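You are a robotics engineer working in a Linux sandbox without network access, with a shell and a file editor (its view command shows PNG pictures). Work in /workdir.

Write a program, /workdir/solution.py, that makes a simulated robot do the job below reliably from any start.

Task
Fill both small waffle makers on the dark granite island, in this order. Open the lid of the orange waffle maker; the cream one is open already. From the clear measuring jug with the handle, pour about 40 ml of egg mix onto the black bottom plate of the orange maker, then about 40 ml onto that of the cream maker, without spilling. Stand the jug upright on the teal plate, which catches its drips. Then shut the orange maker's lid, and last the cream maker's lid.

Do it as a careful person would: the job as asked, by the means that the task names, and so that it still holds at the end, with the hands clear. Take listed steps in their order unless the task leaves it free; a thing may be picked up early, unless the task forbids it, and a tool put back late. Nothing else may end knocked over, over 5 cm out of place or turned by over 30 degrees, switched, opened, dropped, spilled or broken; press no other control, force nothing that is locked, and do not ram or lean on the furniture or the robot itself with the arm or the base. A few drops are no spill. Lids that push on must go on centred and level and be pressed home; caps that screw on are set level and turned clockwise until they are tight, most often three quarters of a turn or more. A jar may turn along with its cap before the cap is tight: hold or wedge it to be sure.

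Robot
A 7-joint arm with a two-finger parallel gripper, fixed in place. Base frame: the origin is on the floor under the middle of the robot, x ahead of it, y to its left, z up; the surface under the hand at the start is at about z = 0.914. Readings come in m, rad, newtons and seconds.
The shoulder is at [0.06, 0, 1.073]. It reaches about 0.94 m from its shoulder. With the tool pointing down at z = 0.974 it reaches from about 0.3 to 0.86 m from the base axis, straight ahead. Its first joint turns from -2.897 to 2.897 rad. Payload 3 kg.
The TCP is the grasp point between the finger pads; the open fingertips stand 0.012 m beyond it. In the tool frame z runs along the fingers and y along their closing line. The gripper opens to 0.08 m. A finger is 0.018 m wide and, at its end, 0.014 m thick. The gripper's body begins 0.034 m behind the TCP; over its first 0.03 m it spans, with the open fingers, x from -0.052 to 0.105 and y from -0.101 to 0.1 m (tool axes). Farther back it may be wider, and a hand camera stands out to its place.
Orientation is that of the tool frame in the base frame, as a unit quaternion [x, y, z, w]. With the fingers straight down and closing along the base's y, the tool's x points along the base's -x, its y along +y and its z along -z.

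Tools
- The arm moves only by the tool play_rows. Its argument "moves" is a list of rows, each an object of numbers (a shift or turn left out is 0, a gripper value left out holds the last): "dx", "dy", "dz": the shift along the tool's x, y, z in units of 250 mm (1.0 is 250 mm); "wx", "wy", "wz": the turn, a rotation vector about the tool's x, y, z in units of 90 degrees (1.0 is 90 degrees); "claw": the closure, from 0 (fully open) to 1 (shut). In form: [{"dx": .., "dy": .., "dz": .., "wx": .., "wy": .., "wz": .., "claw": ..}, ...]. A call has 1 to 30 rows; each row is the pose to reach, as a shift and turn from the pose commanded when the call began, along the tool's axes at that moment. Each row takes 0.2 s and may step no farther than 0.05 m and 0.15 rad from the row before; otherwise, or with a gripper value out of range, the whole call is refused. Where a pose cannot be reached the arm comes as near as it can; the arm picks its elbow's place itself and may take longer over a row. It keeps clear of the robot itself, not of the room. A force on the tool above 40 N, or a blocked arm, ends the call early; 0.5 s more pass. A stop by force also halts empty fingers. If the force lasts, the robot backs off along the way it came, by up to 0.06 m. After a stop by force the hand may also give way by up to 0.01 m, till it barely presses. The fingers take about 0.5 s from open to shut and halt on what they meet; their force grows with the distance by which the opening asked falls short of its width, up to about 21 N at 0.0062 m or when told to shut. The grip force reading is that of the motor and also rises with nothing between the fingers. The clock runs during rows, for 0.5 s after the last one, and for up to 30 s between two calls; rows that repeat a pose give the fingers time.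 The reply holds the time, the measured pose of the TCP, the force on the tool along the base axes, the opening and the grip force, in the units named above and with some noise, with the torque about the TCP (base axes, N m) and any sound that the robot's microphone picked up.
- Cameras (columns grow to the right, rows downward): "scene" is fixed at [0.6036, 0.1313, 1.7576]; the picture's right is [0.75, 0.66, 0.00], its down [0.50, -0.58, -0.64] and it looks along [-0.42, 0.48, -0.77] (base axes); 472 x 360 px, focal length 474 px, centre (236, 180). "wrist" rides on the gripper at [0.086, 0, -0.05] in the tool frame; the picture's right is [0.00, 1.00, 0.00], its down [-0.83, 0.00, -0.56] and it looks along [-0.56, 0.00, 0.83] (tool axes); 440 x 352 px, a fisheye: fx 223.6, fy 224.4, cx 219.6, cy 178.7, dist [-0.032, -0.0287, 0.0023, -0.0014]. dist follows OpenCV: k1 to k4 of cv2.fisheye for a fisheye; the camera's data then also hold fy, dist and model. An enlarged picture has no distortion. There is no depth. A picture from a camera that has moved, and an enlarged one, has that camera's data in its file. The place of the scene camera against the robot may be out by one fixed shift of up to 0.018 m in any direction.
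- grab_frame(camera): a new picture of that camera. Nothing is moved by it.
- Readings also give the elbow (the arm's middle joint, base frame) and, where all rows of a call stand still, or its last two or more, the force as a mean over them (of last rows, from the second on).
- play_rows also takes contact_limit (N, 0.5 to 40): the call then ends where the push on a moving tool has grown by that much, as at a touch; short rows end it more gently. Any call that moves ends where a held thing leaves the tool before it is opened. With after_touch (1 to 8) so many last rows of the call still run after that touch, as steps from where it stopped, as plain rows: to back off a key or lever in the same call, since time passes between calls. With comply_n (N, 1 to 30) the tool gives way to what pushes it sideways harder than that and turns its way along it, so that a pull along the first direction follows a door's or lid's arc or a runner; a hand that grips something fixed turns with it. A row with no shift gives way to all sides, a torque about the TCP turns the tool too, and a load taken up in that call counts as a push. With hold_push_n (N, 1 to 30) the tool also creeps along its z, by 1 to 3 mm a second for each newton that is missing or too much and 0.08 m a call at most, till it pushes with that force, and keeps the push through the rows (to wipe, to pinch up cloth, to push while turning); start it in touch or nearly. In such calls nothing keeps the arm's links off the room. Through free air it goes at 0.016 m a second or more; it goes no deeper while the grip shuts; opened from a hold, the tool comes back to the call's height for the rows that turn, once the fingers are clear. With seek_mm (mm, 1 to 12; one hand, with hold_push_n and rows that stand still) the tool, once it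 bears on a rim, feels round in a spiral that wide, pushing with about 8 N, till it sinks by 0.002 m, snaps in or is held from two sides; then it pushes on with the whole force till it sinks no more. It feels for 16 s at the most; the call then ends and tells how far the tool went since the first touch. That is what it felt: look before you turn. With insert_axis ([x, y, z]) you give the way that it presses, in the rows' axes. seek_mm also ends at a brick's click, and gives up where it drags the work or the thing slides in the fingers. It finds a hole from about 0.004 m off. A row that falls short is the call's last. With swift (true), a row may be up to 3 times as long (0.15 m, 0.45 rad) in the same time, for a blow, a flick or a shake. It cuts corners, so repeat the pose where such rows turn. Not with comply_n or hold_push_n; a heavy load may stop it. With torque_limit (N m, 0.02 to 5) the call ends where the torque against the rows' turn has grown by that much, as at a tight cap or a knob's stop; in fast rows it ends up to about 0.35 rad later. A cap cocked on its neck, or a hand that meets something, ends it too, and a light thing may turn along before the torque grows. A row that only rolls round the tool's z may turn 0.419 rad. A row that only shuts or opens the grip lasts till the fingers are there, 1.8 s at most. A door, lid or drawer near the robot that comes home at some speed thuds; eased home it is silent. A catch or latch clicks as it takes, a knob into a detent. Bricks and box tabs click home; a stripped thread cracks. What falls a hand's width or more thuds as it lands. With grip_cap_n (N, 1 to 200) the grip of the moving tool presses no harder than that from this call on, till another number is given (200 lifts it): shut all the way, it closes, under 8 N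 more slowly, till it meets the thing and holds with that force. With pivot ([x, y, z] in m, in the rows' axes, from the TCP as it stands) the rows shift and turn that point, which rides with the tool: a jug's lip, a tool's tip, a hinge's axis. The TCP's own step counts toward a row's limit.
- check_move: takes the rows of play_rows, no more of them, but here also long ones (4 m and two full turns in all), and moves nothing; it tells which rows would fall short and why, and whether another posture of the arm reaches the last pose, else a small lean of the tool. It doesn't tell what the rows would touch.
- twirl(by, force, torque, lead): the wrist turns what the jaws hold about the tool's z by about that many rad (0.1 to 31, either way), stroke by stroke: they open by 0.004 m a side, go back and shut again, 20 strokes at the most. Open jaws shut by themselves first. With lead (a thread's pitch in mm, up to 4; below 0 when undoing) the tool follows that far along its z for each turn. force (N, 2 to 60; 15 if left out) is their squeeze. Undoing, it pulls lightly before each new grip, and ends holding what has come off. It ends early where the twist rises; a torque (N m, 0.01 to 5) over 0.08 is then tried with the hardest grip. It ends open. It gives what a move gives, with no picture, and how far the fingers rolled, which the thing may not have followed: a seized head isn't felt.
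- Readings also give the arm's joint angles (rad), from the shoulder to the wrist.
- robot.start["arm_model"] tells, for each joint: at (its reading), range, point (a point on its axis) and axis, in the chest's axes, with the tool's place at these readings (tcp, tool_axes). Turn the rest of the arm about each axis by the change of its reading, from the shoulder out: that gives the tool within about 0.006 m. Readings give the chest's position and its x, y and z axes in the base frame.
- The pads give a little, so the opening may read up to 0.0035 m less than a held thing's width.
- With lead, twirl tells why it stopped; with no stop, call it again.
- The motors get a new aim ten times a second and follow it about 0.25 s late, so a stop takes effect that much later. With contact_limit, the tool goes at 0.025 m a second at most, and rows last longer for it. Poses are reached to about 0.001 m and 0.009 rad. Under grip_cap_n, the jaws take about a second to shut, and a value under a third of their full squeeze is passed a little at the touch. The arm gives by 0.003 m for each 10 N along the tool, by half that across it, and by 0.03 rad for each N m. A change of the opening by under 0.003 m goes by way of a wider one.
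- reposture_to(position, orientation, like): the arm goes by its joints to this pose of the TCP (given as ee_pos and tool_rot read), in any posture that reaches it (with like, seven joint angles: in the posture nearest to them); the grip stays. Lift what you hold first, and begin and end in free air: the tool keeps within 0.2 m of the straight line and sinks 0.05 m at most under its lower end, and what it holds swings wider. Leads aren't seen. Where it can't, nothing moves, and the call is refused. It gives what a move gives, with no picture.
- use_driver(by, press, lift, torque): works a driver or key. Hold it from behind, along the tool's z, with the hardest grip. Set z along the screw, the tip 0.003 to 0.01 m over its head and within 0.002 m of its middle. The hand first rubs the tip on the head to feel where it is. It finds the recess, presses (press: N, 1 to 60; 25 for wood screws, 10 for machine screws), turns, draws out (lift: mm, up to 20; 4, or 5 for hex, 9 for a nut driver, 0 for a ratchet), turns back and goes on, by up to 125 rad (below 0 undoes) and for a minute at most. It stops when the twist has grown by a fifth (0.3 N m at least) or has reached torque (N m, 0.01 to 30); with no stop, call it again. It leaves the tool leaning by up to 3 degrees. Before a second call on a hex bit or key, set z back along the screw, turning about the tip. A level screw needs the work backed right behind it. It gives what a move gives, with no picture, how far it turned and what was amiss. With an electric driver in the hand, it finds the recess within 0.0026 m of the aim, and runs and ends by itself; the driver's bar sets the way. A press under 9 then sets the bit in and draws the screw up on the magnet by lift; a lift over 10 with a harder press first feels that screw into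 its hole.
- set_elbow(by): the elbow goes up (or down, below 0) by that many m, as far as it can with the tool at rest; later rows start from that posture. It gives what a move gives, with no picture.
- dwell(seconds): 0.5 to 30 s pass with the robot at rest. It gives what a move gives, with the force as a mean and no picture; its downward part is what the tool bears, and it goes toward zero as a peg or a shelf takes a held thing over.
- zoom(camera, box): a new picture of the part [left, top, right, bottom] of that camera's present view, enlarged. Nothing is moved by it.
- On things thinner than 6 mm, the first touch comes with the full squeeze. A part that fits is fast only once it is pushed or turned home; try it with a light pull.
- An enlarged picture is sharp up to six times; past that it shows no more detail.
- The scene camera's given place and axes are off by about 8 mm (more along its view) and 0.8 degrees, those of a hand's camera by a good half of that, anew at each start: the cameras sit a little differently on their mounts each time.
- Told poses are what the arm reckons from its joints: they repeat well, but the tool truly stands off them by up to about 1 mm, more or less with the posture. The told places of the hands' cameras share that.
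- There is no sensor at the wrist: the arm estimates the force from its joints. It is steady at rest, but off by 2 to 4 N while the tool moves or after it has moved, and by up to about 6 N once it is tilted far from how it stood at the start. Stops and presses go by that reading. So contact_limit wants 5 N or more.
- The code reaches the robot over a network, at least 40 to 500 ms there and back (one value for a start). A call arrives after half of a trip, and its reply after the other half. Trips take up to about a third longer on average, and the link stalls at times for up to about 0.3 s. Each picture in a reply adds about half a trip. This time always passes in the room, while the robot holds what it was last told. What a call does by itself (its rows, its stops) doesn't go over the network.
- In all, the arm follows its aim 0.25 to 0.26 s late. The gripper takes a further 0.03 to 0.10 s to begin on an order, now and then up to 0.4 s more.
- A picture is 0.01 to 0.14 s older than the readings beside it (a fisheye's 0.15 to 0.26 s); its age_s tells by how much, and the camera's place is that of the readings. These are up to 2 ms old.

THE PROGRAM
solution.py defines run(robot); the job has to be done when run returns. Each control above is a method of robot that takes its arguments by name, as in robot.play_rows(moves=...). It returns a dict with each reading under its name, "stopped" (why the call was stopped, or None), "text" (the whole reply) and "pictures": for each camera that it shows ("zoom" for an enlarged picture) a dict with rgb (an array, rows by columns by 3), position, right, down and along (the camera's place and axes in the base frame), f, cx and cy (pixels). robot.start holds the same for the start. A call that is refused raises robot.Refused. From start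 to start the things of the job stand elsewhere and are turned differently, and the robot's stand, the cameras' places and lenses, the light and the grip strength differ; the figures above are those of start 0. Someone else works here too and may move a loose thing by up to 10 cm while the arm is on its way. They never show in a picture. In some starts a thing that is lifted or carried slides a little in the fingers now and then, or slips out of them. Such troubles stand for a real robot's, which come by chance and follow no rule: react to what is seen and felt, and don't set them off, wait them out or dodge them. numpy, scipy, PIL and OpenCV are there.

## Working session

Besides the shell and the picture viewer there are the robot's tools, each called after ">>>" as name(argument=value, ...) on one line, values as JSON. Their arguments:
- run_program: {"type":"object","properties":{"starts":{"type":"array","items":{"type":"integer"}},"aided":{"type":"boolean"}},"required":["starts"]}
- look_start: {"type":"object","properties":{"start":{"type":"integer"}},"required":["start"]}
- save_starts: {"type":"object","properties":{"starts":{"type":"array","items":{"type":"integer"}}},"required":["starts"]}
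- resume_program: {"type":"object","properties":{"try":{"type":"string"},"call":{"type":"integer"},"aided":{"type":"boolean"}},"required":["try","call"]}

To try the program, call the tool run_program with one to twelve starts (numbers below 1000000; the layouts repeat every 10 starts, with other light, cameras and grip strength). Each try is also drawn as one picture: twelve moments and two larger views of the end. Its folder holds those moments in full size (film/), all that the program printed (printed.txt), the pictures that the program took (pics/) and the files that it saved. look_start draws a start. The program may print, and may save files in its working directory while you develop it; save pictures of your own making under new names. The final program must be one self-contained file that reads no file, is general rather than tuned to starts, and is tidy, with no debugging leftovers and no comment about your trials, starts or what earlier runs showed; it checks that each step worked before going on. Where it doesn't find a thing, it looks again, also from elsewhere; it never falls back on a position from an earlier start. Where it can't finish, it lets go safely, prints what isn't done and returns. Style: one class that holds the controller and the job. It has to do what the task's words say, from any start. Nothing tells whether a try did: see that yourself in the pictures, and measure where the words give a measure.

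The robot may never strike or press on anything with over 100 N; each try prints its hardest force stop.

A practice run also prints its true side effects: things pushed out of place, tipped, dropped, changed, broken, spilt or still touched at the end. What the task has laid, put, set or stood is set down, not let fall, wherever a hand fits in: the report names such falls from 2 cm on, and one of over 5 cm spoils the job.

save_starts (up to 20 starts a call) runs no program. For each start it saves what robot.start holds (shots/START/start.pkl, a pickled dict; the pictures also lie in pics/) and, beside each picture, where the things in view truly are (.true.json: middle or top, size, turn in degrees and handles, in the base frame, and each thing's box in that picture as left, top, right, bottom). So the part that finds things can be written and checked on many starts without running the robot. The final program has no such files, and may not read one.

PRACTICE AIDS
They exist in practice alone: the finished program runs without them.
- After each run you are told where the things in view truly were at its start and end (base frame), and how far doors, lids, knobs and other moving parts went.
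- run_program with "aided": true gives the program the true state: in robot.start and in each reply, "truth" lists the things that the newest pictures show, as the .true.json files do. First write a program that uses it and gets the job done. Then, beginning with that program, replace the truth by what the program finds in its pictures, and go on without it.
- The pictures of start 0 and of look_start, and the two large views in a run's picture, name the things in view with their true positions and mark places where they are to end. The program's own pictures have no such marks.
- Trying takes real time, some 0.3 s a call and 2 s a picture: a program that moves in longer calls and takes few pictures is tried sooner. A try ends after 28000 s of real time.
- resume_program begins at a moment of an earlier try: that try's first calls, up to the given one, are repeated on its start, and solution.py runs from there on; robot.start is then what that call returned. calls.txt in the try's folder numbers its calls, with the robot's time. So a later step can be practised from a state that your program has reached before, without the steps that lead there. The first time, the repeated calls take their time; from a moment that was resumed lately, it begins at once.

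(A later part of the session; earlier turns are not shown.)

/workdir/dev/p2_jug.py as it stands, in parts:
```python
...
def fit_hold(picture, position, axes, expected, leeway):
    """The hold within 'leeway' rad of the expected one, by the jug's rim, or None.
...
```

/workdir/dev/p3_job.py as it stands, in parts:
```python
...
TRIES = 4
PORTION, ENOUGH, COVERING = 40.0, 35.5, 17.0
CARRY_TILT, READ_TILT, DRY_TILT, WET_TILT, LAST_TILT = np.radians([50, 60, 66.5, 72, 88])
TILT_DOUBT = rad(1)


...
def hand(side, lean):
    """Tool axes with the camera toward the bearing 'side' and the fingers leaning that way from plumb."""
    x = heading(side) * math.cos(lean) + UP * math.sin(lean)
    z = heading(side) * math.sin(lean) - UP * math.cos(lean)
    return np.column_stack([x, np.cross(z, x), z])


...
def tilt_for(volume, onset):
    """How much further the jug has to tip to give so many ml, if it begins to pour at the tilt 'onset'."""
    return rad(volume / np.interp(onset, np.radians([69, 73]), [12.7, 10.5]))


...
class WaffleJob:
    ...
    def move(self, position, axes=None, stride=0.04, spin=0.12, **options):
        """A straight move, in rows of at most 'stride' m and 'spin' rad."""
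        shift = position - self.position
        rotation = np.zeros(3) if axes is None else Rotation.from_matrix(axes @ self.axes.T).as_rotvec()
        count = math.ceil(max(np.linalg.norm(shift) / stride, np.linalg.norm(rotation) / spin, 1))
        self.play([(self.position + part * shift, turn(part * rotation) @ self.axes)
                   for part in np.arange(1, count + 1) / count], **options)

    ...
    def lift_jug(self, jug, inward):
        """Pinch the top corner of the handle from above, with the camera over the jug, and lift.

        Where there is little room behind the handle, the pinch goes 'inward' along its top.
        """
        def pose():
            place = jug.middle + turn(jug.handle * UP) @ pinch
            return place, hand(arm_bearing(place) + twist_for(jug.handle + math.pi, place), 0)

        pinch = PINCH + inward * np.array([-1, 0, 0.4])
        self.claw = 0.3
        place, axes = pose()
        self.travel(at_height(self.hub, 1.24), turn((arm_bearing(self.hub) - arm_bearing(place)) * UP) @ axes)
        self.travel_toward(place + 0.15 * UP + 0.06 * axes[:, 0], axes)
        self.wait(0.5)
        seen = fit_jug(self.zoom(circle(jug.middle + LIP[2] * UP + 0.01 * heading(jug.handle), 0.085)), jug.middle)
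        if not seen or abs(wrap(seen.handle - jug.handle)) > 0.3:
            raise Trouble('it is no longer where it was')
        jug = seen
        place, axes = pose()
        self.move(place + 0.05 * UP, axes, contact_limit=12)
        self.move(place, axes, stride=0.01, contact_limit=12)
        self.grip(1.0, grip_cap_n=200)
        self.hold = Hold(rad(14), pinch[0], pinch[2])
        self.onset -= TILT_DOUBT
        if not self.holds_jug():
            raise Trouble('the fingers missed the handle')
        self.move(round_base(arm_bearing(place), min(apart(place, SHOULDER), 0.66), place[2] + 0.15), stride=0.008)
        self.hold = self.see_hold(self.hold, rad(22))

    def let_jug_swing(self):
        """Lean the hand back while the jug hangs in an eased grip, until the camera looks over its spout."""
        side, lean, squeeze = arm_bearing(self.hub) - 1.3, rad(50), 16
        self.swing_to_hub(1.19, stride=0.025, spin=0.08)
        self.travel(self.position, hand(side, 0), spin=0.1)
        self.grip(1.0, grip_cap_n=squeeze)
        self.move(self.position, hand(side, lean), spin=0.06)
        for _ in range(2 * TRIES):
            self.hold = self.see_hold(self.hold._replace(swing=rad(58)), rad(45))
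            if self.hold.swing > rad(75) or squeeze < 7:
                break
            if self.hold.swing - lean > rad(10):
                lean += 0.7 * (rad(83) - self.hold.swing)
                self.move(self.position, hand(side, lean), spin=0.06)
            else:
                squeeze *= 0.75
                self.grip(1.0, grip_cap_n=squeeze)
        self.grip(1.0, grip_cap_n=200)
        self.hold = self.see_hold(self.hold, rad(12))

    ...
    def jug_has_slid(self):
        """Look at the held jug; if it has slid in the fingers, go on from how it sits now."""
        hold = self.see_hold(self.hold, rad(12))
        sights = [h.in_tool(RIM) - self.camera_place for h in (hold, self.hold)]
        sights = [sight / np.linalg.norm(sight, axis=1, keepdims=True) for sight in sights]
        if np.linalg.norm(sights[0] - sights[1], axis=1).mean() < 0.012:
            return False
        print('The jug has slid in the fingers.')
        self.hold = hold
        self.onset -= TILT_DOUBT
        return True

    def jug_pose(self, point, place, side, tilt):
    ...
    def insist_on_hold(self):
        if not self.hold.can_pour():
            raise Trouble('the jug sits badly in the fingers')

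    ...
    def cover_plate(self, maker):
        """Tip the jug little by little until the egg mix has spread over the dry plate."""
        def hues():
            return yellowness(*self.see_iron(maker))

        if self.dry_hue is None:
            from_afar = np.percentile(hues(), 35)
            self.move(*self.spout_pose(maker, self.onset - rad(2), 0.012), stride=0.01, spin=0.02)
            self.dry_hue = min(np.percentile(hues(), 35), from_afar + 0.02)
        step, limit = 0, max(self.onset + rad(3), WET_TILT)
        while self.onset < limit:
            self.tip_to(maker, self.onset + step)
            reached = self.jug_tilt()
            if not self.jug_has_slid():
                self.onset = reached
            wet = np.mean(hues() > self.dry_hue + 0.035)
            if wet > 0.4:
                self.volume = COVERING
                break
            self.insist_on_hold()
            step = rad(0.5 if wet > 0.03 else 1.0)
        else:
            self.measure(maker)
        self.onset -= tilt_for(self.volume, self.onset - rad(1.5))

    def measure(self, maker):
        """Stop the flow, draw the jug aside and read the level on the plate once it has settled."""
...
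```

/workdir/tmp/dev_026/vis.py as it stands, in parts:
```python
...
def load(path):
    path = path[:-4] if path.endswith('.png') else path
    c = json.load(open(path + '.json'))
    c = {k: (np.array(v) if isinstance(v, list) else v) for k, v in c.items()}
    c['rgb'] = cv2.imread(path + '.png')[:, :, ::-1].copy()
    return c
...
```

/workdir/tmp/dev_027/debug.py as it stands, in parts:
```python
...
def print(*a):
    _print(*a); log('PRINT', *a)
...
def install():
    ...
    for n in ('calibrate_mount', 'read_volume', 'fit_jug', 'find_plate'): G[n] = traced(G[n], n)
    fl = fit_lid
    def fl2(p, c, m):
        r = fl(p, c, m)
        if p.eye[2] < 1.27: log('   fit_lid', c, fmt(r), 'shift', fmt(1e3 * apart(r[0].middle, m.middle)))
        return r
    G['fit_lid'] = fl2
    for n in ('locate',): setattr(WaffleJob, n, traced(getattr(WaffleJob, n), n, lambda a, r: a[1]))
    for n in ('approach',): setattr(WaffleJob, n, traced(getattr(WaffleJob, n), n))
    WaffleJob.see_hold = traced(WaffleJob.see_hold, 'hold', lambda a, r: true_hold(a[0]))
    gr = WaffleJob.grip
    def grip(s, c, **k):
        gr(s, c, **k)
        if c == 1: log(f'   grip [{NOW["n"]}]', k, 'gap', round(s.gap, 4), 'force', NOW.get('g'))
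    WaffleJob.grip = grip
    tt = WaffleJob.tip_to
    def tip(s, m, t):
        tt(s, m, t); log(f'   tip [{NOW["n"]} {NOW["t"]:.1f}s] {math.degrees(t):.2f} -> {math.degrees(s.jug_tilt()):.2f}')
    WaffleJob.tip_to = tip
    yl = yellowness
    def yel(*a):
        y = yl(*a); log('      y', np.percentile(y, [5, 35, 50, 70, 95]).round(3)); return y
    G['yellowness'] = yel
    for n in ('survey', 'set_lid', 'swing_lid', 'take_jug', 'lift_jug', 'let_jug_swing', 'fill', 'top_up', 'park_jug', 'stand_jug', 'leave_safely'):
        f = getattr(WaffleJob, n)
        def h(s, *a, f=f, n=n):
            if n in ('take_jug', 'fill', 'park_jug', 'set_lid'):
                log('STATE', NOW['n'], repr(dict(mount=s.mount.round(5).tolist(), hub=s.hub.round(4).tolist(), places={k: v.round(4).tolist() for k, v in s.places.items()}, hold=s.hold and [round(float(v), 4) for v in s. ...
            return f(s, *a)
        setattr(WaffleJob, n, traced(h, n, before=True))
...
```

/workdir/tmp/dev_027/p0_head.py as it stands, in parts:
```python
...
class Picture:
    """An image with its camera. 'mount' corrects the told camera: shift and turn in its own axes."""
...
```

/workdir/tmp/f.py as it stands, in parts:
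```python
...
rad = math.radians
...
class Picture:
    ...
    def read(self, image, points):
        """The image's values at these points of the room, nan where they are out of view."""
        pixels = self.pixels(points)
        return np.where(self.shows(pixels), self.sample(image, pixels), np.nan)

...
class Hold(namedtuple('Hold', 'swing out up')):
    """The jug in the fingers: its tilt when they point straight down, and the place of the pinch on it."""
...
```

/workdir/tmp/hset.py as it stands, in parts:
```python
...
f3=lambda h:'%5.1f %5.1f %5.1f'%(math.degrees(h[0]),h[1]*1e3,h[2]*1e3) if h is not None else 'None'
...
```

```bash
cd /workdir && cat dev/p1_makers.py dev/p2_jug.py
```

```text
# A waffle maker: the middle of its black plate's edge, the bearing of its handle, the opening of its lid.
Maker = namedtuple('Maker', 'middle front lid')
SHUT, OPEN = 0.0, rad(102)
HINGE = np.array([-0.0745, 0, 0.002])
LID_RINGS = [(0.0588, 0.004), (0.0597, 0.022), (0.050, 0.032)]
LID_LEGS, LID_LEGS_WIDTH = np.array([0.069, 0, 0.016]), 0.05
BASE_APOTHEM, IRON_EDGE, IRON_TOP, IRON_FLOOR = 0.0575, 0.0535, 0.964, 0.956
WELL_RADIUS, WELL_TAPER, WELL_VOLUME, ML_PER_METRE = 0.0498, 0.07, 58.5, 7760


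def circle(middle, radius, angles=np.radians(np.arange(0, 360, 4))):
    return middle + np.stack([radius * np.cos(angles), radius * np.sin(angles), 0 * angles], axis=-1)


def octagon(middle, apothem, front, per_side=9):
    angles = (np.arange(8 * per_side) / per_side - 0.5) * math.pi / 4
    return circle(middle, apothem / np.cos((angles + math.pi / 8) % (math.pi / 4) - math.pi / 8), angles + front)


def on_lid(maker, points):
    """Where points of the lid stand. They are given for the shut lid, from the maker's middle, with x to its front."""
    swung = HINGE + (np.asarray(points) - HINGE) @ turn([0, -maker.lid, 0]).T
    return maker.middle + swung @ turn(maker.front * UP).T


def lid_outline(picture, colour, maker):
    """How well the lid's outline bounds its colour in the picture, from 0 to 1."""
    rays = on_lid(maker, np.concatenate([octagon(z * UP, apothem, 0, 1) for apothem, z in LID_RINGS])) - picture.eye
    sight = rays.mean(axis=0)
    corners = rays * (sight @ sight) / (rays @ sight)[:, None]
    across = np.linalg.svd(sight[None])[2][1:]
    hull = corners[cv2.convexHull((corners @ across.T).astype(np.float32), returnPoints=False)[:, 0]]
    sides = np.roll(hull, -1, axis=0) - hull
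    outward = np.cross(sides, sight)
    outward *= (np.sign(np.sum(outward * (hull - sight), axis=1)) / np.linalg.norm(outward, axis=1))[:, None]
    edge = picture.eye + hull + np.linspace(0.1, 0.9, 6)[:, None, None] * sides
    gaps = np.array([0.0005, 0.0012, 0.002, 0.003])[:, None, None, None] * outward
    step = picture.read(picture.colours[colour], edge - gaps) - picture.read(picture.colours[colour], edge + gaps)
    return np.average(np.nan_to_num(step).mean(axis=(0, 1)), weights=np.linalg.norm(sides, axis=1))


def fit_lid(picture, colour, maker):
    """The maker near the given one whose lid fits the picture best, and how well it fits."""
    def placed(v):
        return Maker(at_height(v, IRON_TOP), v[2], maker.lid)

    best, score = climb(lambda v: lid_outline(picture, colour, placed(v)),
                        [*maker.middle[:2], maker.front], [0.002, 0.002, 0.04])
    return placed(best), score


def find_shut_maker(picture, colour, near, within):
    """A shut maker seen from above. The vents on its lid lie toward the hinge."""
    image = picture.colours[colour]
    vents = [[x, y, 0.032] for x in np.arange(-0.036, -0.004, 0.001) for y in np.arange(-0.03, 0.031, 0.005)]
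    for spot in picture.spots(image, at_height(near, 0.99), within, (0, 0.055), (0.065, 0.08), 0.3)[:3]:
        maker, score = max((fit_lid(picture, colour, Maker(spot, rad(front), SHUT)) for front in (0, 15, 30)),
                           key=lambda fit: fit[1])
        if score > 0.45:
            turned = [maker._replace(front=wrap(maker.front + k * math.pi / 4)) for k in range(8)]
            return min(turned, key=lambda m: np.nanmean(picture.read(image, on_lid(m, vents))))
    return None


def fit_iron(picture, near):
    """The middle of a black waffle plate close to 'near', by its edge against the grey base, or None."""
    def contrast(v):
        centre = at_height(v, IRON_TOP)
        step = (picture.read(picture.shade, circle(centre, IRON_EDGE + gap))
                - picture.read(picture.shade, circle(centre, IRON_EDGE - gap)))
        return np.mean(np.clip(np.nan_to_num(step), -0.5, 0.5))

    middle = near[:2]
    for gap in (0.002, 0.001):
        middle, score = climb(contrast, middle, [gap, gap])
    return at_height(middle, IRON_TOP) if score > 0.13 else None


def lid_face(picture, colour, maker):
    """How much of the coloured frame round the lid's black plate shows where it should, from 0 to 1."""
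    rings = np.array([octagon(LID_RINGS[0][1] * UP, apothem, 0, 3) for apothem in (0.04, 0.054, 0.0555, 0.057, 0.0585)])
    shades = np.nan_to_num(picture.read(picture.colours[colour], on_lid(maker, rings)))
    return np.mean(shades[1:].max(axis=0) - shades[0])


def find_open_maker(picture, colour, near, within):
    """An open maker seen from above: a black plate in a grey octagon, with a lid of this colour standing behind it."""
    image = np.minimum(picture.shade, math.log(150))
    grain = picture.grain(1.2)
    turns = np.radians(np.arange(0, 45, 0.25))
    for spot in picture.spots(image, at_height(near, IRON_TOP), within, (0.054, 0.058), (0.044, 0.052), 0.05)[:10]:
        middle = fit_iron(picture, spot)
        if middle is None:
            continue
        side = max(turns, key=lambda front: picture.follows(grain, octagon(middle, BASE_APOTHEM, front)))
        for maker in (Maker(middle, wrap(side + k * math.pi / 4), OPEN) for k in range(8)):
            if lid_face(picture, colour, maker) > 0.35:
                return maker
    return None


def pour_side(maker):
    """The bearing of the spout in pouring: toward the hinge, a little askew to pass the maker's neighbours."""
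    return maker.front + math.pi - 0.4


def yellowness(picture, maker):
    """The hue, cell by cell, of that half of a waffle plate which the pouring jug leaves in view."""
    middle = at_height(maker.middle, IRON_FLOOR)
    image, seen, places = picture.plan(smooth(picture.rgb, 1.5), middle, 0.043, 0.001)
    offsets = places - middle
    cells = image[seen & (np.linalg.norm(offsets, axis=-1) < 0.043) & (offsets @ heading(pour_side(maker)) > 0)]
    return (cells[:, 1] - cells[:, 2]) / (cells[:, 1] + 10)


def fit_edge(picture, outline, start, reaches):
    """Fit an outline to an edge in the picture, to a fraction of a pixel.

    'outline' gives, for the lengths that are fitted, points and their directions toward the edge's dark side.
    Returns those lengths and the share of the points that agree.
    """
    image, values = smooth(picture.grey, 0.6), np.array(start)
    for reach in reaches:
        points, darkward = outline(values)
        steps = np.arange(-reach - 0.001, reach + 0.001, 1e-4)
        profiles = picture.read(image, points[:, None] + steps[:, None] * darkward[:, None])
        fall = np.nan_to_num(-ndimage.gaussian_filter1d(profiles, 3, axis=1, order=1))
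        rows, best = np.arange(len(points)), 10 + fall[:, 10:-10].argmax(axis=1)
        before, peak, after = (fall[rows, best + k] for k in (-1, 0, 1))
        clear = (peak > np.maximum(before, after)) & (peak > 0.2 * np.percentile(peak, 75))
        edge = points + (steps[best] + 1e-4 * clear * peak_shift(before, peak, after))[:, None] * darkward

        def misses(v):
            return clear * np.sum((edge - outline(v)[0]) * darkward, axis=1) / 1e-4

        for loss in ('soft_l1', 'cauchy'):
            values = least_squares(misses, values, loss=loss, x_scale=1e-3).x
    return values, np.mean(clear & (np.abs(misses(values)) < 2))


def read_volume(picture, maker):
    """The ml at rest on a waffle plate (below 0 on a dry one), or None where no clear level shows.

    The lower the liquid stands in the well, the smaller its disc looks within the maker's octagon, and the more
    it seems shifted toward the camera. Both signs have to agree.
    """
    away = bearing(maker.middle - picture.eye)
    ahead = heading(away)[:2]
    sides = np.repeat(maker.front + np.radians([0, 45, -45, 90, -90, 135, -135]), 30)
    along = np.resize(np.linspace(-0.019, 0.019, 30), len(sides))[:, None]

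    def arc(toward, sign):
        outward = circle(np.zeros(3), 1, toward + np.radians(np.arange(-105, 106)))
        return lambda v: (at_height(v, IRON_TOP) + v[2] * outward, sign * outward)

    def base(v):
        outward = circle(np.zeros(3), 1, sides + v[3] / BASE_APOTHEM)
        return at_height(v, IRON_TOP) + v[2] * outward + along * np.cross(UP, outward), outward

    ring, _ = fit_edge(picture, arc(away + math.pi, -1), [*maker.middle[:2], IRON_EDGE], (0.003, 0.0015, 0.0008))
    start = [*(ring[:2] - 0.0005 * ahead), ring[2] * BASE_APOTHEM / IRON_EDGE, 0]
    (*middle, apothem, _), base_share = fit_edge(picture, base, start, (0.0007, 0.0005))
    scale = apothem / BASE_APOTHEM
    (*centre, radius), disc_share = fit_edge(picture, arc(away, 1), [*(middle - 0.001 * ahead), 0.049 * scale], (0.003, 0.001))
    height, shift = (picture.eye[2] - IRON_TOP) / scale, np.subtract(middle, centre) @ ahead
    by_shift = height * shift / (apart(middle, picture.eye) - shift)
    by_size = (WELL_RADIUS - radius / scale) / (radius / scale / height + WELL_TAPER)
    if min(base_share, disc_share) < 0.45 or abs(by_shift - by_size) > 0.0008:
        return None
    return WELL_VOLUME - ML_PER_METRE * (by_shift + by_size) / 2


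Plate = namedtuple('Plate', 'middle')
PLATE_RADIUS, PLATE_RIM, PLATE_FLOOR = 0.0995, 0.934, 0.920


def find_plate(picture, near, within):
    """The teal plate, which may be partly hidden."""
    image = picture.colours['teal']

    def bounded(v):
        centre = at_height(v, PLATE_RIM)
        return np.mean([np.nan_to_num(picture.read(image, circle(centre, PLATE_RADIUS - gap))
                                      - picture.read(image, circle(centre, PLATE_RADIUS + gap)))
                        for gap in (0.001, 0.0025, 0.005, 0.008)])

    for spot in picture.spots(image, at_height(near, PLATE_RIM), within, (0.07, 0.095), (0.105, 0.12), 0.1)[:3]:
        middle, score = climb(bounded, spot[:2], [0.005, 0.005])
        if score > 0.25:
            return Plate(at_height(middle, PLATE_FLOOR))
    return None


# The standing jug: the middle of its foot and the bearing of its handle.
# Its points are given from that middle, with x toward the handle.
Jug = namedtuple('Jug', 'middle handle')
PINCH, LIP, TOE = np.array([0.091, 0, 0.118]), np.array([-0.069, 0, 0.1447]), np.array([-0.049, 0, 0])
RIM_RADIUS, HANDLE_WIDTH, EGG_DEPTH = 0.0587, 0.022, 0.02
FROM_SPOUT = np.radians(np.arange(-180, 180, 3))
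SPOUT = np.exp(-(FROM_SPOUT / 0.33) ** 2)
RIM = circle((LIP[2] + 0.0013 * SPOUT[:, None]) * UP, RIM_RADIUS + 0.0103 * SPOUT, FROM_SPOUT + math.pi)
BOTTOM = circle(0.008 * UP, 0.048)
HANDLE_TOP = np.array([[x, side * 0.0108, 0.132] for side in (1, -1) for x in np.linspace(0.054, 0.088, 18)[::side]])


def yolk_spots(picture, near, within):
    """Where a jug may stand, on the level of 'near', by the yellow specks of the egg mix."""
    spots = picture.spots(picture.colours['yolk'], near + EGG_DEPTH * UP, within, (0, 0.022), (0.04, 0.06), 0.02)
    return [spot - EGG_DEPTH * UP for spot in spots[:3]]


def fit_jug(picture, near):
    """An upright jug within 3 cm of 'near', by its rim and its handle, or None."""
    def likeness(grain, middle, handle):
        rim, top = (picture.follows(grain, middle + curve @ turn(handle * UP).T) for curve in (RIM, HANDLE_TOP))
        return 0.8 * rim + 0.2 * top

    coarse, fine = picture.grain(2.5), picture.grain(1.3)
    _, _, places = picture.plan(picture.grey, near, 0.03, 0.002)
    places = places.reshape(-1, 1, 3)
    places = places[np.argsort(-picture.follows(coarse, circle(places + LIP[2] * UP, RIM_RADIUS)))[:25]]
    starts = []
    for handle in np.radians(np.arange(0, 360, 3)):
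        scores = likeness(coarse, places, handle)
        starts.append((scores.max(), [*places[scores.argmax(), 0, :2], handle]))
    best, score = max((climb(lambda v: likeness(fine, at_height(v, near[2]), v[2]), start, [0.001, 0.001, 0.02])
                       for _, start in sorted(starts, reverse=True)[:8]), key=lambda fit: fit[1])
    return Jug(at_height(best, near[2]), wrap(best[2])) if score > 0.3 else None


class Hold(namedtuple('Hold', 'swing out up')):
    """The jug in the fingers: its tilt when they point straight down, and the place of the pinch on it."""

    def in_tool(self, points):
        c, s = math.cos(self.swing), math.sin(self.swing)
        return (points - [self.out, 0, self.up]) @ np.array([[-c, 0, -s], [0, 1, 0], [s, 0, -c]])

    def is_sound(self):
        """Whether the pads lie well on the handle's corner."""
        return self.out < 0.101 and self.up < 0.136 and self.out + self.up < 0.229

    def can_pour(self):
        return self.is_sound() and rad(63) < self.swing < rad(100)


def fit_hold(picture, position, axes, expected, leeway):
    """The hold within 'leeway' rad of the expected one, by the jug's rim, or None.

    Seen from straight above, the rim is close and half out of view. There the jug's bottom counts too,
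    and the pinch is taken not to have moved inward.
    """
    def placed(curve, swing, pinch):
        return position + Hold(swing, 0, 0).in_tool(curve[::2] - pinch[..., None, :]) @ axes.T

    def likeness(grain, swing, pinch):
        score = picture.follows(grain, placed(RIM, swing, pinch))
        if above:
            score += 0.5 * picture.follows(fine, placed(BOTTOM, swing, pinch))
            score -= 20 * np.maximum(expected.out - 0.002 - pinch[..., 0], 0)
        return score

    above = expected.swing < rad(40)
    fine = picture.grain(1.6)
    first, second = (picture.grain(3.5), picture.grain(2.4)) if above else (picture.grain(2.5), fine)
    pinches = np.mgrid[0.072:0.112:0.00125, 0:1, 0.11:0.146:0.00125].reshape(3, -1).T
    starts = []
    for swing in expected.swing + np.arange(-leeway, leeway, rad(1.5)):
        scores = likeness(first, swing, pinches)
        starts.append((scores.max(), [swing, *pinches[scores.argmax()]]))
    best, score = max((climb(lambda v: likeness(second, v[0], v[1:]), start, [0.015, 0.001, 0.0005, 0.001])
                       for _, start in sorted(starts, reverse=True)[:6]), key=lambda fit: fit[1])
    in_view = picture.shows(picture.pixels(placed(RIM, best[0], best[1:]))).mean()
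    return Hold(best[0], best[1], best[3]) if score > 0.35 * max(in_view, 0.5) else None


def bare_share(picture, place):
    """How much of the counter round a place shows nothing but the dark granite."""
    image, seen, _ = picture.plan(smooth(picture.rgb, 2), place, 0.065, 0.005)
    return np.mean(seen & (image.max(axis=2) < 105) & (np.ptp(image, axis=2) < 30))
```

```bash
cd /workdir && python3 - <<'E'
import re
p='dev/p3_job.py'; s=open(p).read()
s=s.replace("""        self.hold = Hold(rad(14), pinch[0], pinch[2])
        self.onset -= TILT_DOUBT
""","""        self.adopt_hold(Hold(rad(14), pinch[0], pinch[2]))
""")
s=s.replace("""        self.hold = hold
        self.onset -= TILT_DOUBT
        return True
""","""        self.adopt_hold(hold)
        return True

    def adopt_hold(self, hold):
        \"\"\"With a new hold the jug's tilt is known less well, so pouring goes on from a little further back.\"\"\"
        self.hold = hold
        self.onset = max(self.onset - rad(1), DRY_TILT)
""")
s=s.replace("TILT_DOUBT = rad(1)\n","")
s=s.replace("""        self.move(self.position, hand(side, lean), spin=0.06)
        for _ in range(2 * TRIES):
""","""        self.move(self.position, hand(side, lean), spin=0.06)
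        self.hold = self.hold._replace(swing=self.hold.swing + lean)
        for _ in range(2 * TRIES):
""")
s=s.replace("""            if wet > 0.4:
                self.volume = COVERING
                break
            self.insist_on_hold()
            step = rad(0.5 if wet > 0.03 else 1.0)
        else:
            self.measure(maker)
        self.onset -= tilt_for(self.volume, self.onset - rad(1.5))
""","""            if wet > 0.4:
                break
            self.insist_on_hold()
            step = rad(0.5 if wet > 0.03 else 1.0)
        self.volume = COVERING
        self.onset -= tilt_for(COVERING, self.onset - rad(1.5))
        if wet <= 0.4:
            self.measure(maker)
            self.onset -= tilt_for(self.volume - COVERING, self.onset)
""")
open(p,'w').write(s)
p='dev/debug.py'; s=open(p).read()
s=s.replace("'leave_safely'","'empty_hand', 'cover_plate', 'measure', 'carry_to_plate'").replace("spent=round(float(s.spent_tilt), 4)","onset=round(float(s.onset), 4), rest=s.rest and [s.rest[0].round(4).tolist(), round(s.rest[1], 3)]")
s=s.replace("for n in ('approach',):","for n in ('approach', 'find_rest'):")
open(p,'w').write(s)
E
cat dev/p[0-9]*.py > tmp/f.py; python3 tmp/names.py tmp/f.py | grep -v "unused local"; cat tmp/hset.py; cat tmp/h9.py; cat dev/data.py; cat tmp/lg.sh
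```

```text
unused {'run'}
Picture missing set() unused {'__init__'}
Hold missing {'swing', 'up', 'out'} unused set()
Trouble missing set() unused set()
Touch missing set() unused set()
WaffleJob missing set() unused {'__init__'}
import sys; sys.path.insert(0,'dev')
from data import *
import re, ast, os
g=lib(); globals().update({k:v for k,v in g.items() if not k.startswith('__')})
def mount_of(run):
    for l in open(f'runs/{run}/log.txt'):
        if l.startswith('STATE'): return np.array(ast.literal_eval(l.split(' ',2)[2])['mount'])
def tool_pose(run,c):
    w=load(f'runs/{run}/pics/000_wrist.png') if os.path.exists(f'runs/{run}/pics/000_wrist.png') else None
    n=int(run.split('start')[1]); return tool_of(n,c)
def files_of(run):
    ks=[int(l.split()[0]) for l in open(f'runs/{run}/calls.txt') if l.split()[-1] in ('grab_frame','zoom')]
    fs=[f for f in sorted(glob.glob(f'runs/{run}/pics/*.png')) if '/000_' not in f]
    assert len(ks)==len(fs),(run,len(ks),len(fs))
    return dict(zip(ks,fs))
def hold_set(runs):
    out=[]
    for run in runs:
        M=mount_of(run); F=files_of(run)
        for k,est,tr in re.findall(r'\[(\d+) \d+s\] hold Hold\(([-\d.,]+)\) true Hold\(([-\d.,]+)\)',open(f'runs/{run}/log.txt').read()):
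            if int(k) not in F: continue
            c=load(F[int(k)]); p,R=tool_pose(run,c); e=eval(est); t=eval(tr)
            T=Hold(rad(t[0]),t[1],t[2]); lean=math.atan2(R[2,0],-R[2,2])
            cen=T.in_tool(np.array([0.0145,0,0.0725])); s2=2*lean-T.swing
            o=Hold(s2,0,0); B=np.array([o.in_tool(np.array([1.,0,0])),o.in_tool(np.array([0,0,1.]))]); v=np.array([0.0145,0.0725])-B@cen
            T2=Hold(s2,*v)
            if math.hypot(T2.out-0.092,T2.up-0.12)<math.hypot(T.out-0.092,T.up-0.12)-0.001: T=T2
            out.append(dict(run=run,k=int(k),c=c,M=M,p=p,R=R,est=Hold(rad(e[0]),e[1],e[2]),T=T,lean=lean))
    return out
f3=lambda h:'%5.1f %5.1f %5.1f'%(math.degrees(h[0]),h[1]*1e3,h[2]*1e3) if h is not None else 'None'
if __name__=='__main__':
    S=hold_set([f'027_start{n}' for n in range(10,20)]); pickle.dump([{**s,'est':tuple(s['est']),'T':tuple(s['T'])} for s in S],open('tmp/hset.pkl','wb')); print(len(S))
    ims=[]
    for s in S:
        if (s['run'][-2:],s['k']) in (('16',69),('16',78),('16',89),('17',77),('18',322),('10',88)):
            P=Picture(s['c'],s['M']); sc=1.1*440/P.size[0]
            im=cv2.resize((P.rgb[:,:,::-1]*1.5).clip(0,255).astype(np.uint8),None,fx=sc,fy=sc,interpolation=cv2.INTER_CUBIC)
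            for cv in (RIM[::5],BOTTOM[::5],HANDLE_TOP[::4]): draw(P,s['p']+s['T'].in_tool(cv)@s['R'].T,sc,(0,255,0),im)
            draw(P,s['p']+s['est'].in_tool(RIM[::5])@s['R'].T,sc,(0,0,255),im)
            ims.append(im); print(s['run'],s['k'],f3(s['T']),f3(s['est']))
    tile(ims,3)
import sys; sys.path.insert(0,'tmp')
from hset import *
N=pickle.load(open('tmp/mounts27.pkl','rb')); S=pickle.load(open('tmp/hset.pkl','rb'))
np.set_printoptions(precision=1,suppress=True,linewidth=170)
SP=np.exp(-(FROM_SPOUT/0.33)**2)
RIM=circle((0.1447+0.0013*SP[:,None])*UP,0.0587+0.0103*SP,FROM_SPOUT+math.pi)
def fit_hold(picture, position, axes, expected, leeway, mode, w):
    def likeness(grain, swing, pinch):
        place=lambda c: Hold(swing, 0, 0).in_tool(c - pinch[..., None, :]) @ axes.T + position
        extra = place(circle(0.008*UP,0.048)[::2]) if mode=='bottom' else circle(place(0.021*UP[None]),0.0465)[...,::2,:] if mode=='pool' else place(circle(0.0*UP,0.049)[::2])
        return picture.follows(grain, place(RIM[::2])) + w*picture.follows(G,extra) - 20 * np.maximum(expected.out - 0.002 - pinch[..., 0], 0)
    coarse, fine = picture.grain(3.5), picture.grain(2.4); G=picture.grain(1.6)
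    pinches = np.mgrid[expected.out-0.004:0.104:0.00125, 0:1, 0.11:0.146:0.00125].reshape(3, -1).T
    starts = []
    for swing in expected.swing + np.arange(-leeway, leeway, rad(1.5)):
        scores = likeness(coarse, swing, pinches)
        starts.append((scores.max(), [swing, *pinches[scores.argmax()]]))
    fits=[climb(lambda v: likeness(fine, v[0], v[1:]), start, [0.015, 0.001, 0.0005, 0.001]) for _, start in sorted(starts, reverse=True)[:6]]
    v, score = max(fits, key=lambda f: f[1])
    return Hold(v[0],v[1],v[3]),v[2],score
for mode,w in (('bottom',0.5),('pool',0.5),('pool',0.25),('foot',0.5)):
  E=[]
  for s in S:
    T=Hold(*s['T'])
    if T.swing>rad(30): continue
    P=Picture(s['c'],N[int(s['run'][-2:])])
    h,side,score=fit_hold(P,s['p'],s['R'],Hold(rad(14),0.083 if T.out<0.085 else 0.091,0.118),rad(20),mode,w)
    E.append([math.degrees(T.swing),math.degrees(h[0]-T[0]),1e3*(h[1]-T[1])+1.5,1e3*(h[2]-T[2]),100*score])
  print(mode,w); print(np.array(E).T)
import sys, glob, json, time
sys.path.insert(0, '/workdir/dev')
import vis
from vis import load
import numpy as np
def truth(n):
    T = {}
    for k in (n % 10, n % 10 + 10):
        for cam in ('scene', 'wrist'):
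            for t in json.load(open(f'/workdir/shots/{k}/pics/000_{cam}.true.json'))['things']: T.setdefault(t['name'], t)
    return T
def pics(run, kind):
    return [load(p) for p in sorted(glob.glob(f'/workdir/runs/{run}/pics/*_{kind}.png'))]
def lib():
    g = {}
    for p in sorted(glob.glob('/workdir/dev/p[0-9]*.py')): exec(compile(open(p).read(), p, 'exec'), g)
    return g
import cv2, math, pickle
def grid_view(P, o, ex, ey, xr, yr, res, gain=1.0, grid=0.01):
    xs = np.arange(xr[0], xr[1] - 1e-9, res); ys = np.arange(yr[1], yr[0] + 1e-9, -res)
    X = np.asarray(o) + xs[None, :, None] * np.asarray(ex) + ys[:, None, None] * np.asarray(ey)
    u = P.pixels(X).astype(np.float32)
    im = (cv2.remap(P.rgb[:, :, ::-1].copy(), u[..., 0], u[..., 1], cv2.INTER_CUBIC) * gain).clip(0, 255).astype(np.uint8)
    if grid:
        for x in np.arange(math.ceil(xr[0] / grid), xr[1] / grid):
            for y in np.arange(math.ceil(yr[0] / grid), yr[1] / grid):
                px = (int(round((x * grid - xr[0]) / res)), int(round((yr[1] - y * grid) / res)))
                cv2.circle(im, px, 2 if (x % 5 == 0 and y % 5 == 0) else 1, (0, 255, 0) if (x % 5 == 0 or y % 5 == 0) else (255, 255, 0), -1)
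            cv2.putText(im, '%d' % round(x * grid * 100), (int((x * grid - xr[0]) / res) - 5, 12), 0, 0.4, (0, 255, 255), 1)
        for y in np.arange(math.ceil(yr[0] / grid), yr[1] / grid):
            cv2.putText(im, '%d' % round(y * grid * 100), (2, int((yr[1] - y * grid) / res) + 4), 0, 0.4, (0, 255, 255), 1)
    return im
def tile(ims, n, path='/workdir/tmp/a.png'):
    h = max(i.shape[0] for i in ims); w = max(i.shape[1] for i in ims)
    ims = [cv2.copyMakeBorder(i, 0, h - i.shape[0], 0, w - i.shape[1], 0) for i in ims]
    while len(ims) % n: ims.append(np.zeros_like(ims[0]))
    cv2.imwrite(path, np.vstack([np.hstack(ims[i:i + n]) for i in range(0, len(ims), n)]))
from scipy.spatial.transform import Rotation as Rot
def start(n): return pickle.load(open(f'/workdir/shots/{n}/start.pkl', 'rb'))
def tool_of(n, c):
    s = start(n); w = s['pictures']['wrist']; R0 = Rot.from_quat(s['tool_rot']).as_matrix()
    A0 = np.column_stack([w['right'], w['down'], w['along']]); A = np.column_stack([c['right'], c['down'], c['along']])
    R = Rot.from_matrix(A @ A0.T @ R0).as_matrix()
    return c['position'] - R @ R0.T @ (np.array(w['position']) - s['ee_pos']), R
def draw(P, curves, scale=1, colour=(0, 255, 0), im=None):
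    if im is None: im = cv2.resize(P.rgb[:, :, ::-1].astype(np.uint8), None, fx=scale, fy=scale, interpolation=cv2.INTER_CUBIC)
    for u in P.pixels(curves.reshape(-1, 3)):
        cv2.circle(im, tuple(int(round(((v + 0.5) * scale - 0.5) * 4)) for v in np.clip(u, -999, 9999)), 3, colour, -1, shift=2)
    return im
MOUNTS = pickle.load(open('/workdir/tmp/mounts.pkl', 'rb'))
def plot(series, xr, yr, w=1000, h=130, title=''):
    im = np.full((h, w, 3), 255, np.uint8); cols = [(200,0,0),(0,140,0),(0,0,220),(0,150,200),(160,0,160),(80,80,80)]
    cv2.line(im, (0, int(h * yr[1] / (yr[1] - yr[0]))), (w, int(h * yr[1] / (yr[1] - yr[0]))), (200, 200, 200), 1); cv2.line(im, (0, 0), (w, 0), (0, 0, 0), 1)
    for k, (x, y) in enumerate(series):
        for a, b in zip(x, y):
            if np.isfinite(b): cv2.circle(im, (int((a - xr[0]) / (xr[1] - xr[0]) * w), int(np.clip((yr[1] - b) / (yr[1] - yr[0]), -1, 2) * h)), 1, cols[k % 6], -1)
    cv2.putText(im, title, (4, 14), 0, 0.45, (0, 0, 0), 1); return im
#!/bin/bash
# lg.sh run : compact log from the jug on
grep -v "STATE\|   y \|find_plate\|fit_lid\|calibrate\|locate \|> lift_jug\|> top_up" /workdir/runs/$1/log.txt | sed -n '/take_jug/,$p' | sed -e 's/Hold//g; s/ hold / /; s/ true / T/; s/0\.0\([0-9][0-9]\)\([0-9]\)/\1.\2/g; s/0\.1\([0-9][0-9]\)\([0-9]\)/1\1.\2/g; s/^   tip \[[0-9]* [0-9.]*s\] [0-9.]* -> /t/; s/read_volume/V/; s/PRINT The jug has slid in the fingers./SLID/' | cut -c1-150 | awk '/^t/{printf "%s ",$0; t=1; next} {if(t)print ""; t=0; print}'
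```

```bash
cd /workdir && cat > tmp/h10.py <<'E'
import sys; sys.path.insert(0,'tmp')
from hset import *
from multiprocessing import Pool
N=pickle.load(open('tmp/mounts27.pkl','rb')); S=pickle.load(open('tmp/hset.pkl','rb'))
np.set_printoptions(precision=1,suppress=True,linewidth=170)
def one(i):
    s=S[i]; T=Hold(*s['T']); P=Picture(s['c'],N[int(s['run'][-2:])]); t0=time.process_time()
    if s['lean']<rad(5) and T.swing<rad(40): e,l,kind=Hold(rad(14),0.083 if T.out<0.085 else 0.091,0.118),rad(22),'low'
    elif P.dist is not None: e,l,kind=Hold(rad(58),0.091,0.118),rad(45),'wide'
    else: e,l,kind=Hold(T.swing+rad(3),0.091,0.118),rad(12),'zoom'
    h=fit_hold(P,s['p'],s['R'],e,l)
    return kind,s['run'],s['k'],T,h,time.process_time()-t0
if __name__=='__main__':
    R=Pool(os.cpu_count()).map(one,range(len(S)))
    for kind in ('low','wide','zoom'):
        E=np.array([[math.degrees(h[0]-T[0]),1e3*(h[1]-T[1]),1e3*(h[2]-T[2]),t] for k,_,_,T,h,t in R if k==kind and h])
        print(kind,len(E),'none',[(r,k,f3(T)) for kk,r,k,T,h,t in R if kk==kind and not h]); print(' mean',E.mean(0),'sd',E.std(0),'max',np.abs(E).max(0))
        for kk,r,k,T,h,t in R:
            if kk==kind and h and abs(h[0]-T[0])>rad(3.5 if kind=='low' else 2): print('  ',r,k,f3(T),'|',f3(h))
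E
nproc; time python3 tmp/h10.py
```

```text
2Traceback (most recent call last):
  File "/workdir/tmp/h10.py", line 14, in <module>
    R=Pool(os.cpu_count()).map(one,range(len(S)))
    return self._map_async(func, iterable, mapstar, chunksize).get()
           ~~~~~~~~~~~~~~~~~~~~~~~~~~~~~~~~~~~~~~~~~~~~~~~~~~~~~~~^^
    raise self._value
multiprocessing.pool.MaybeEncodingError: Error sending result: '[('zoom', '027_start10', 325, Hold(swing=1.340412865531645, out=0.0954, up=0.1229), Hold(swing=np.float64(1.346418287921215), out=np.float64(0.0934058179908687), up=np.float64(0.12214776703075814)), 0.27235332300000004), ('zoom', '027_start10', 336, Hold(swing=1.3439035240356338, out=0.096, up=0.1233), Hold(swing=np.float64(1.3457216485283516), out=np.float64(0.09355945339280068), up=np.float64(0.12231158882128274)), 0.28752403299999996), ('zoom', '027_start10', 360, Hold(swing=1.345648853287628, out=0.0962, up=0.1224), Hold(swing=np.float64(1.333827537208122), out=np.float64(0.09714185263769595), up=np.float64(0.12488221197790958)), 0.24733088000000003), ('low', '027_start11', 68, Hold(swing=0.012217304763960306, out=0.0925, up=0.119), Hold(swing=np.float64(0.0431669443223905), out=np.float64(0.08971429108768299), up=np.float64(0.11623708146635954)), 0.9126465770000001), ('wide', '027_start11', 77, Hold(swing=1.101302758008422, out=0.0917, up=0.1226), Hold(swing=np.float64(1.0801929575251317), out=np.float64(0.09190103989458254), up=np.float64(0.12521207165661508)), 0.9607649609999998), ('wide', '027_start11', 80, Hold(swing=1.307251609743753, out=0.0917, up=0.1227), Hold(swing=np.float64(1.2737392742948586), out=np.float64(0.09115214976703892), up=np.float64(0.12444450577501505)), 0.977320637), ('wide', '027_start11', 83, Hold(swing=1.436405974391333, out=0.0921, up=0.1228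), Hold(swing=np.float64(1.4255803109994716), out=np.float64(0.09195102846707379), up=np.float64(0.12464530696689823)), 0.9215978009999999), ('zoom', '027_start11', 87, Hold(swing=1.4346606451393389, out=0.0922, up=0.1233), Hold(swing=np.float64(1.4283952841128205), out=np.float64(0.09145301374996073), up=np.float64(0.12427954189716543)), 0.24302273099999994), ('zoom', '027_start11', 90, Hold(swing=1.429424657383356, out=0.0918, up=0.1233), Hold(swing=np.float64(1.4258654875688506), out=np.float64(0.08918398255989947), up=np.float64(0.12368248850350956)), 0.2522693149999995), ('zoom', '027_start11', 97, Hold(swing=1.4329153158873444, out=0.0919, up=0.1236), Hold(swing=np.float64(1.4251319838115324), out=np.float64(0.08904629534746782), up=np.float64(0.12370151122834054)), 0.2696177930000001), ('zoom', '027_start11', 136, Hold(swing=1.4311699866353502, out=0.0916, up=0.1232), Hold(swing=np.float64(1.4112847267510078), out=np.float64(0.09321706168380463), up=np.float64(0.12679365540311094)), 0.25752962099999976), ('zoom', '027_start11', 147, Hold(swing=1.4189526818713898, out=0.0913, up=0.1243), Hold(swing=np.float64(1.4090219119885623), out=np.float64(0.09322069687579991), up=np.float64(0.12700405527888434)), 0.26407942600000034), ('zoom', '027_start11', 158, Hold(swing=1.3596114873035827, out=0.0938, up=0.125), Hold(swing=np.float64(1.3591791262464563), out=np.float64(0.09087920052838246), up=np.float64(0.1249637717868833)), 0.26768951399999974), ('zoom', '027_start11', 169, Hold(swing=1.3264502315156905, out=0.0976, up=0.1274), Hold(swing=np.float64(1.3182413917954106), out=np.float64(0.09566621236559152), up=np.float64(0.1280650809817698)), 0.263721726), ('zoom', '027_start11', 180, Hold(swing=1.3020156219877697, out=0.1008, up=0.1296), Hold(swing=np.float64(1.2927218094479012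), out=np.float64(0.09898489056950038), up=np.float64(0.13064715952996933)), 0.2616086380000002), ('zoom', '027_start11', 191, Hold(swing=1.2985249634837812, out=0.1007, up=0.1299), Hold(swing=np.float64(1.295738881073563), out=np.float64(0.0979469319593067), up=np.float64(0.12982714733700682)), 0.26777453399999995), ('zoom', '027_start11', 202, Hold(swing=1.3055062804917585, out=0.1013, up=0.1291), Hold(swing=np.float64(1.2966607084565198), out=np.float64(0.09807353662735398), up=np.float64(0.12962820790459872)), 0.25827339200000043), ('zoom', '027_start11', 213, Hold(swing=1.3089969389957472, out=0.1005, up=0.129), Hold(swing=np.float64(1.2956755853319335), out=np.float64(0.09798826242552158), up=np.float64(0.12978584664268053)), 0.2532119149999996)]'. Reason: 'PicklingError("Can't pickle <class 'Hold'>: attribute lookup Hold on builtins failed")'

real	0m34.240s
user	1m2.705s
sys	0m0.675s
```

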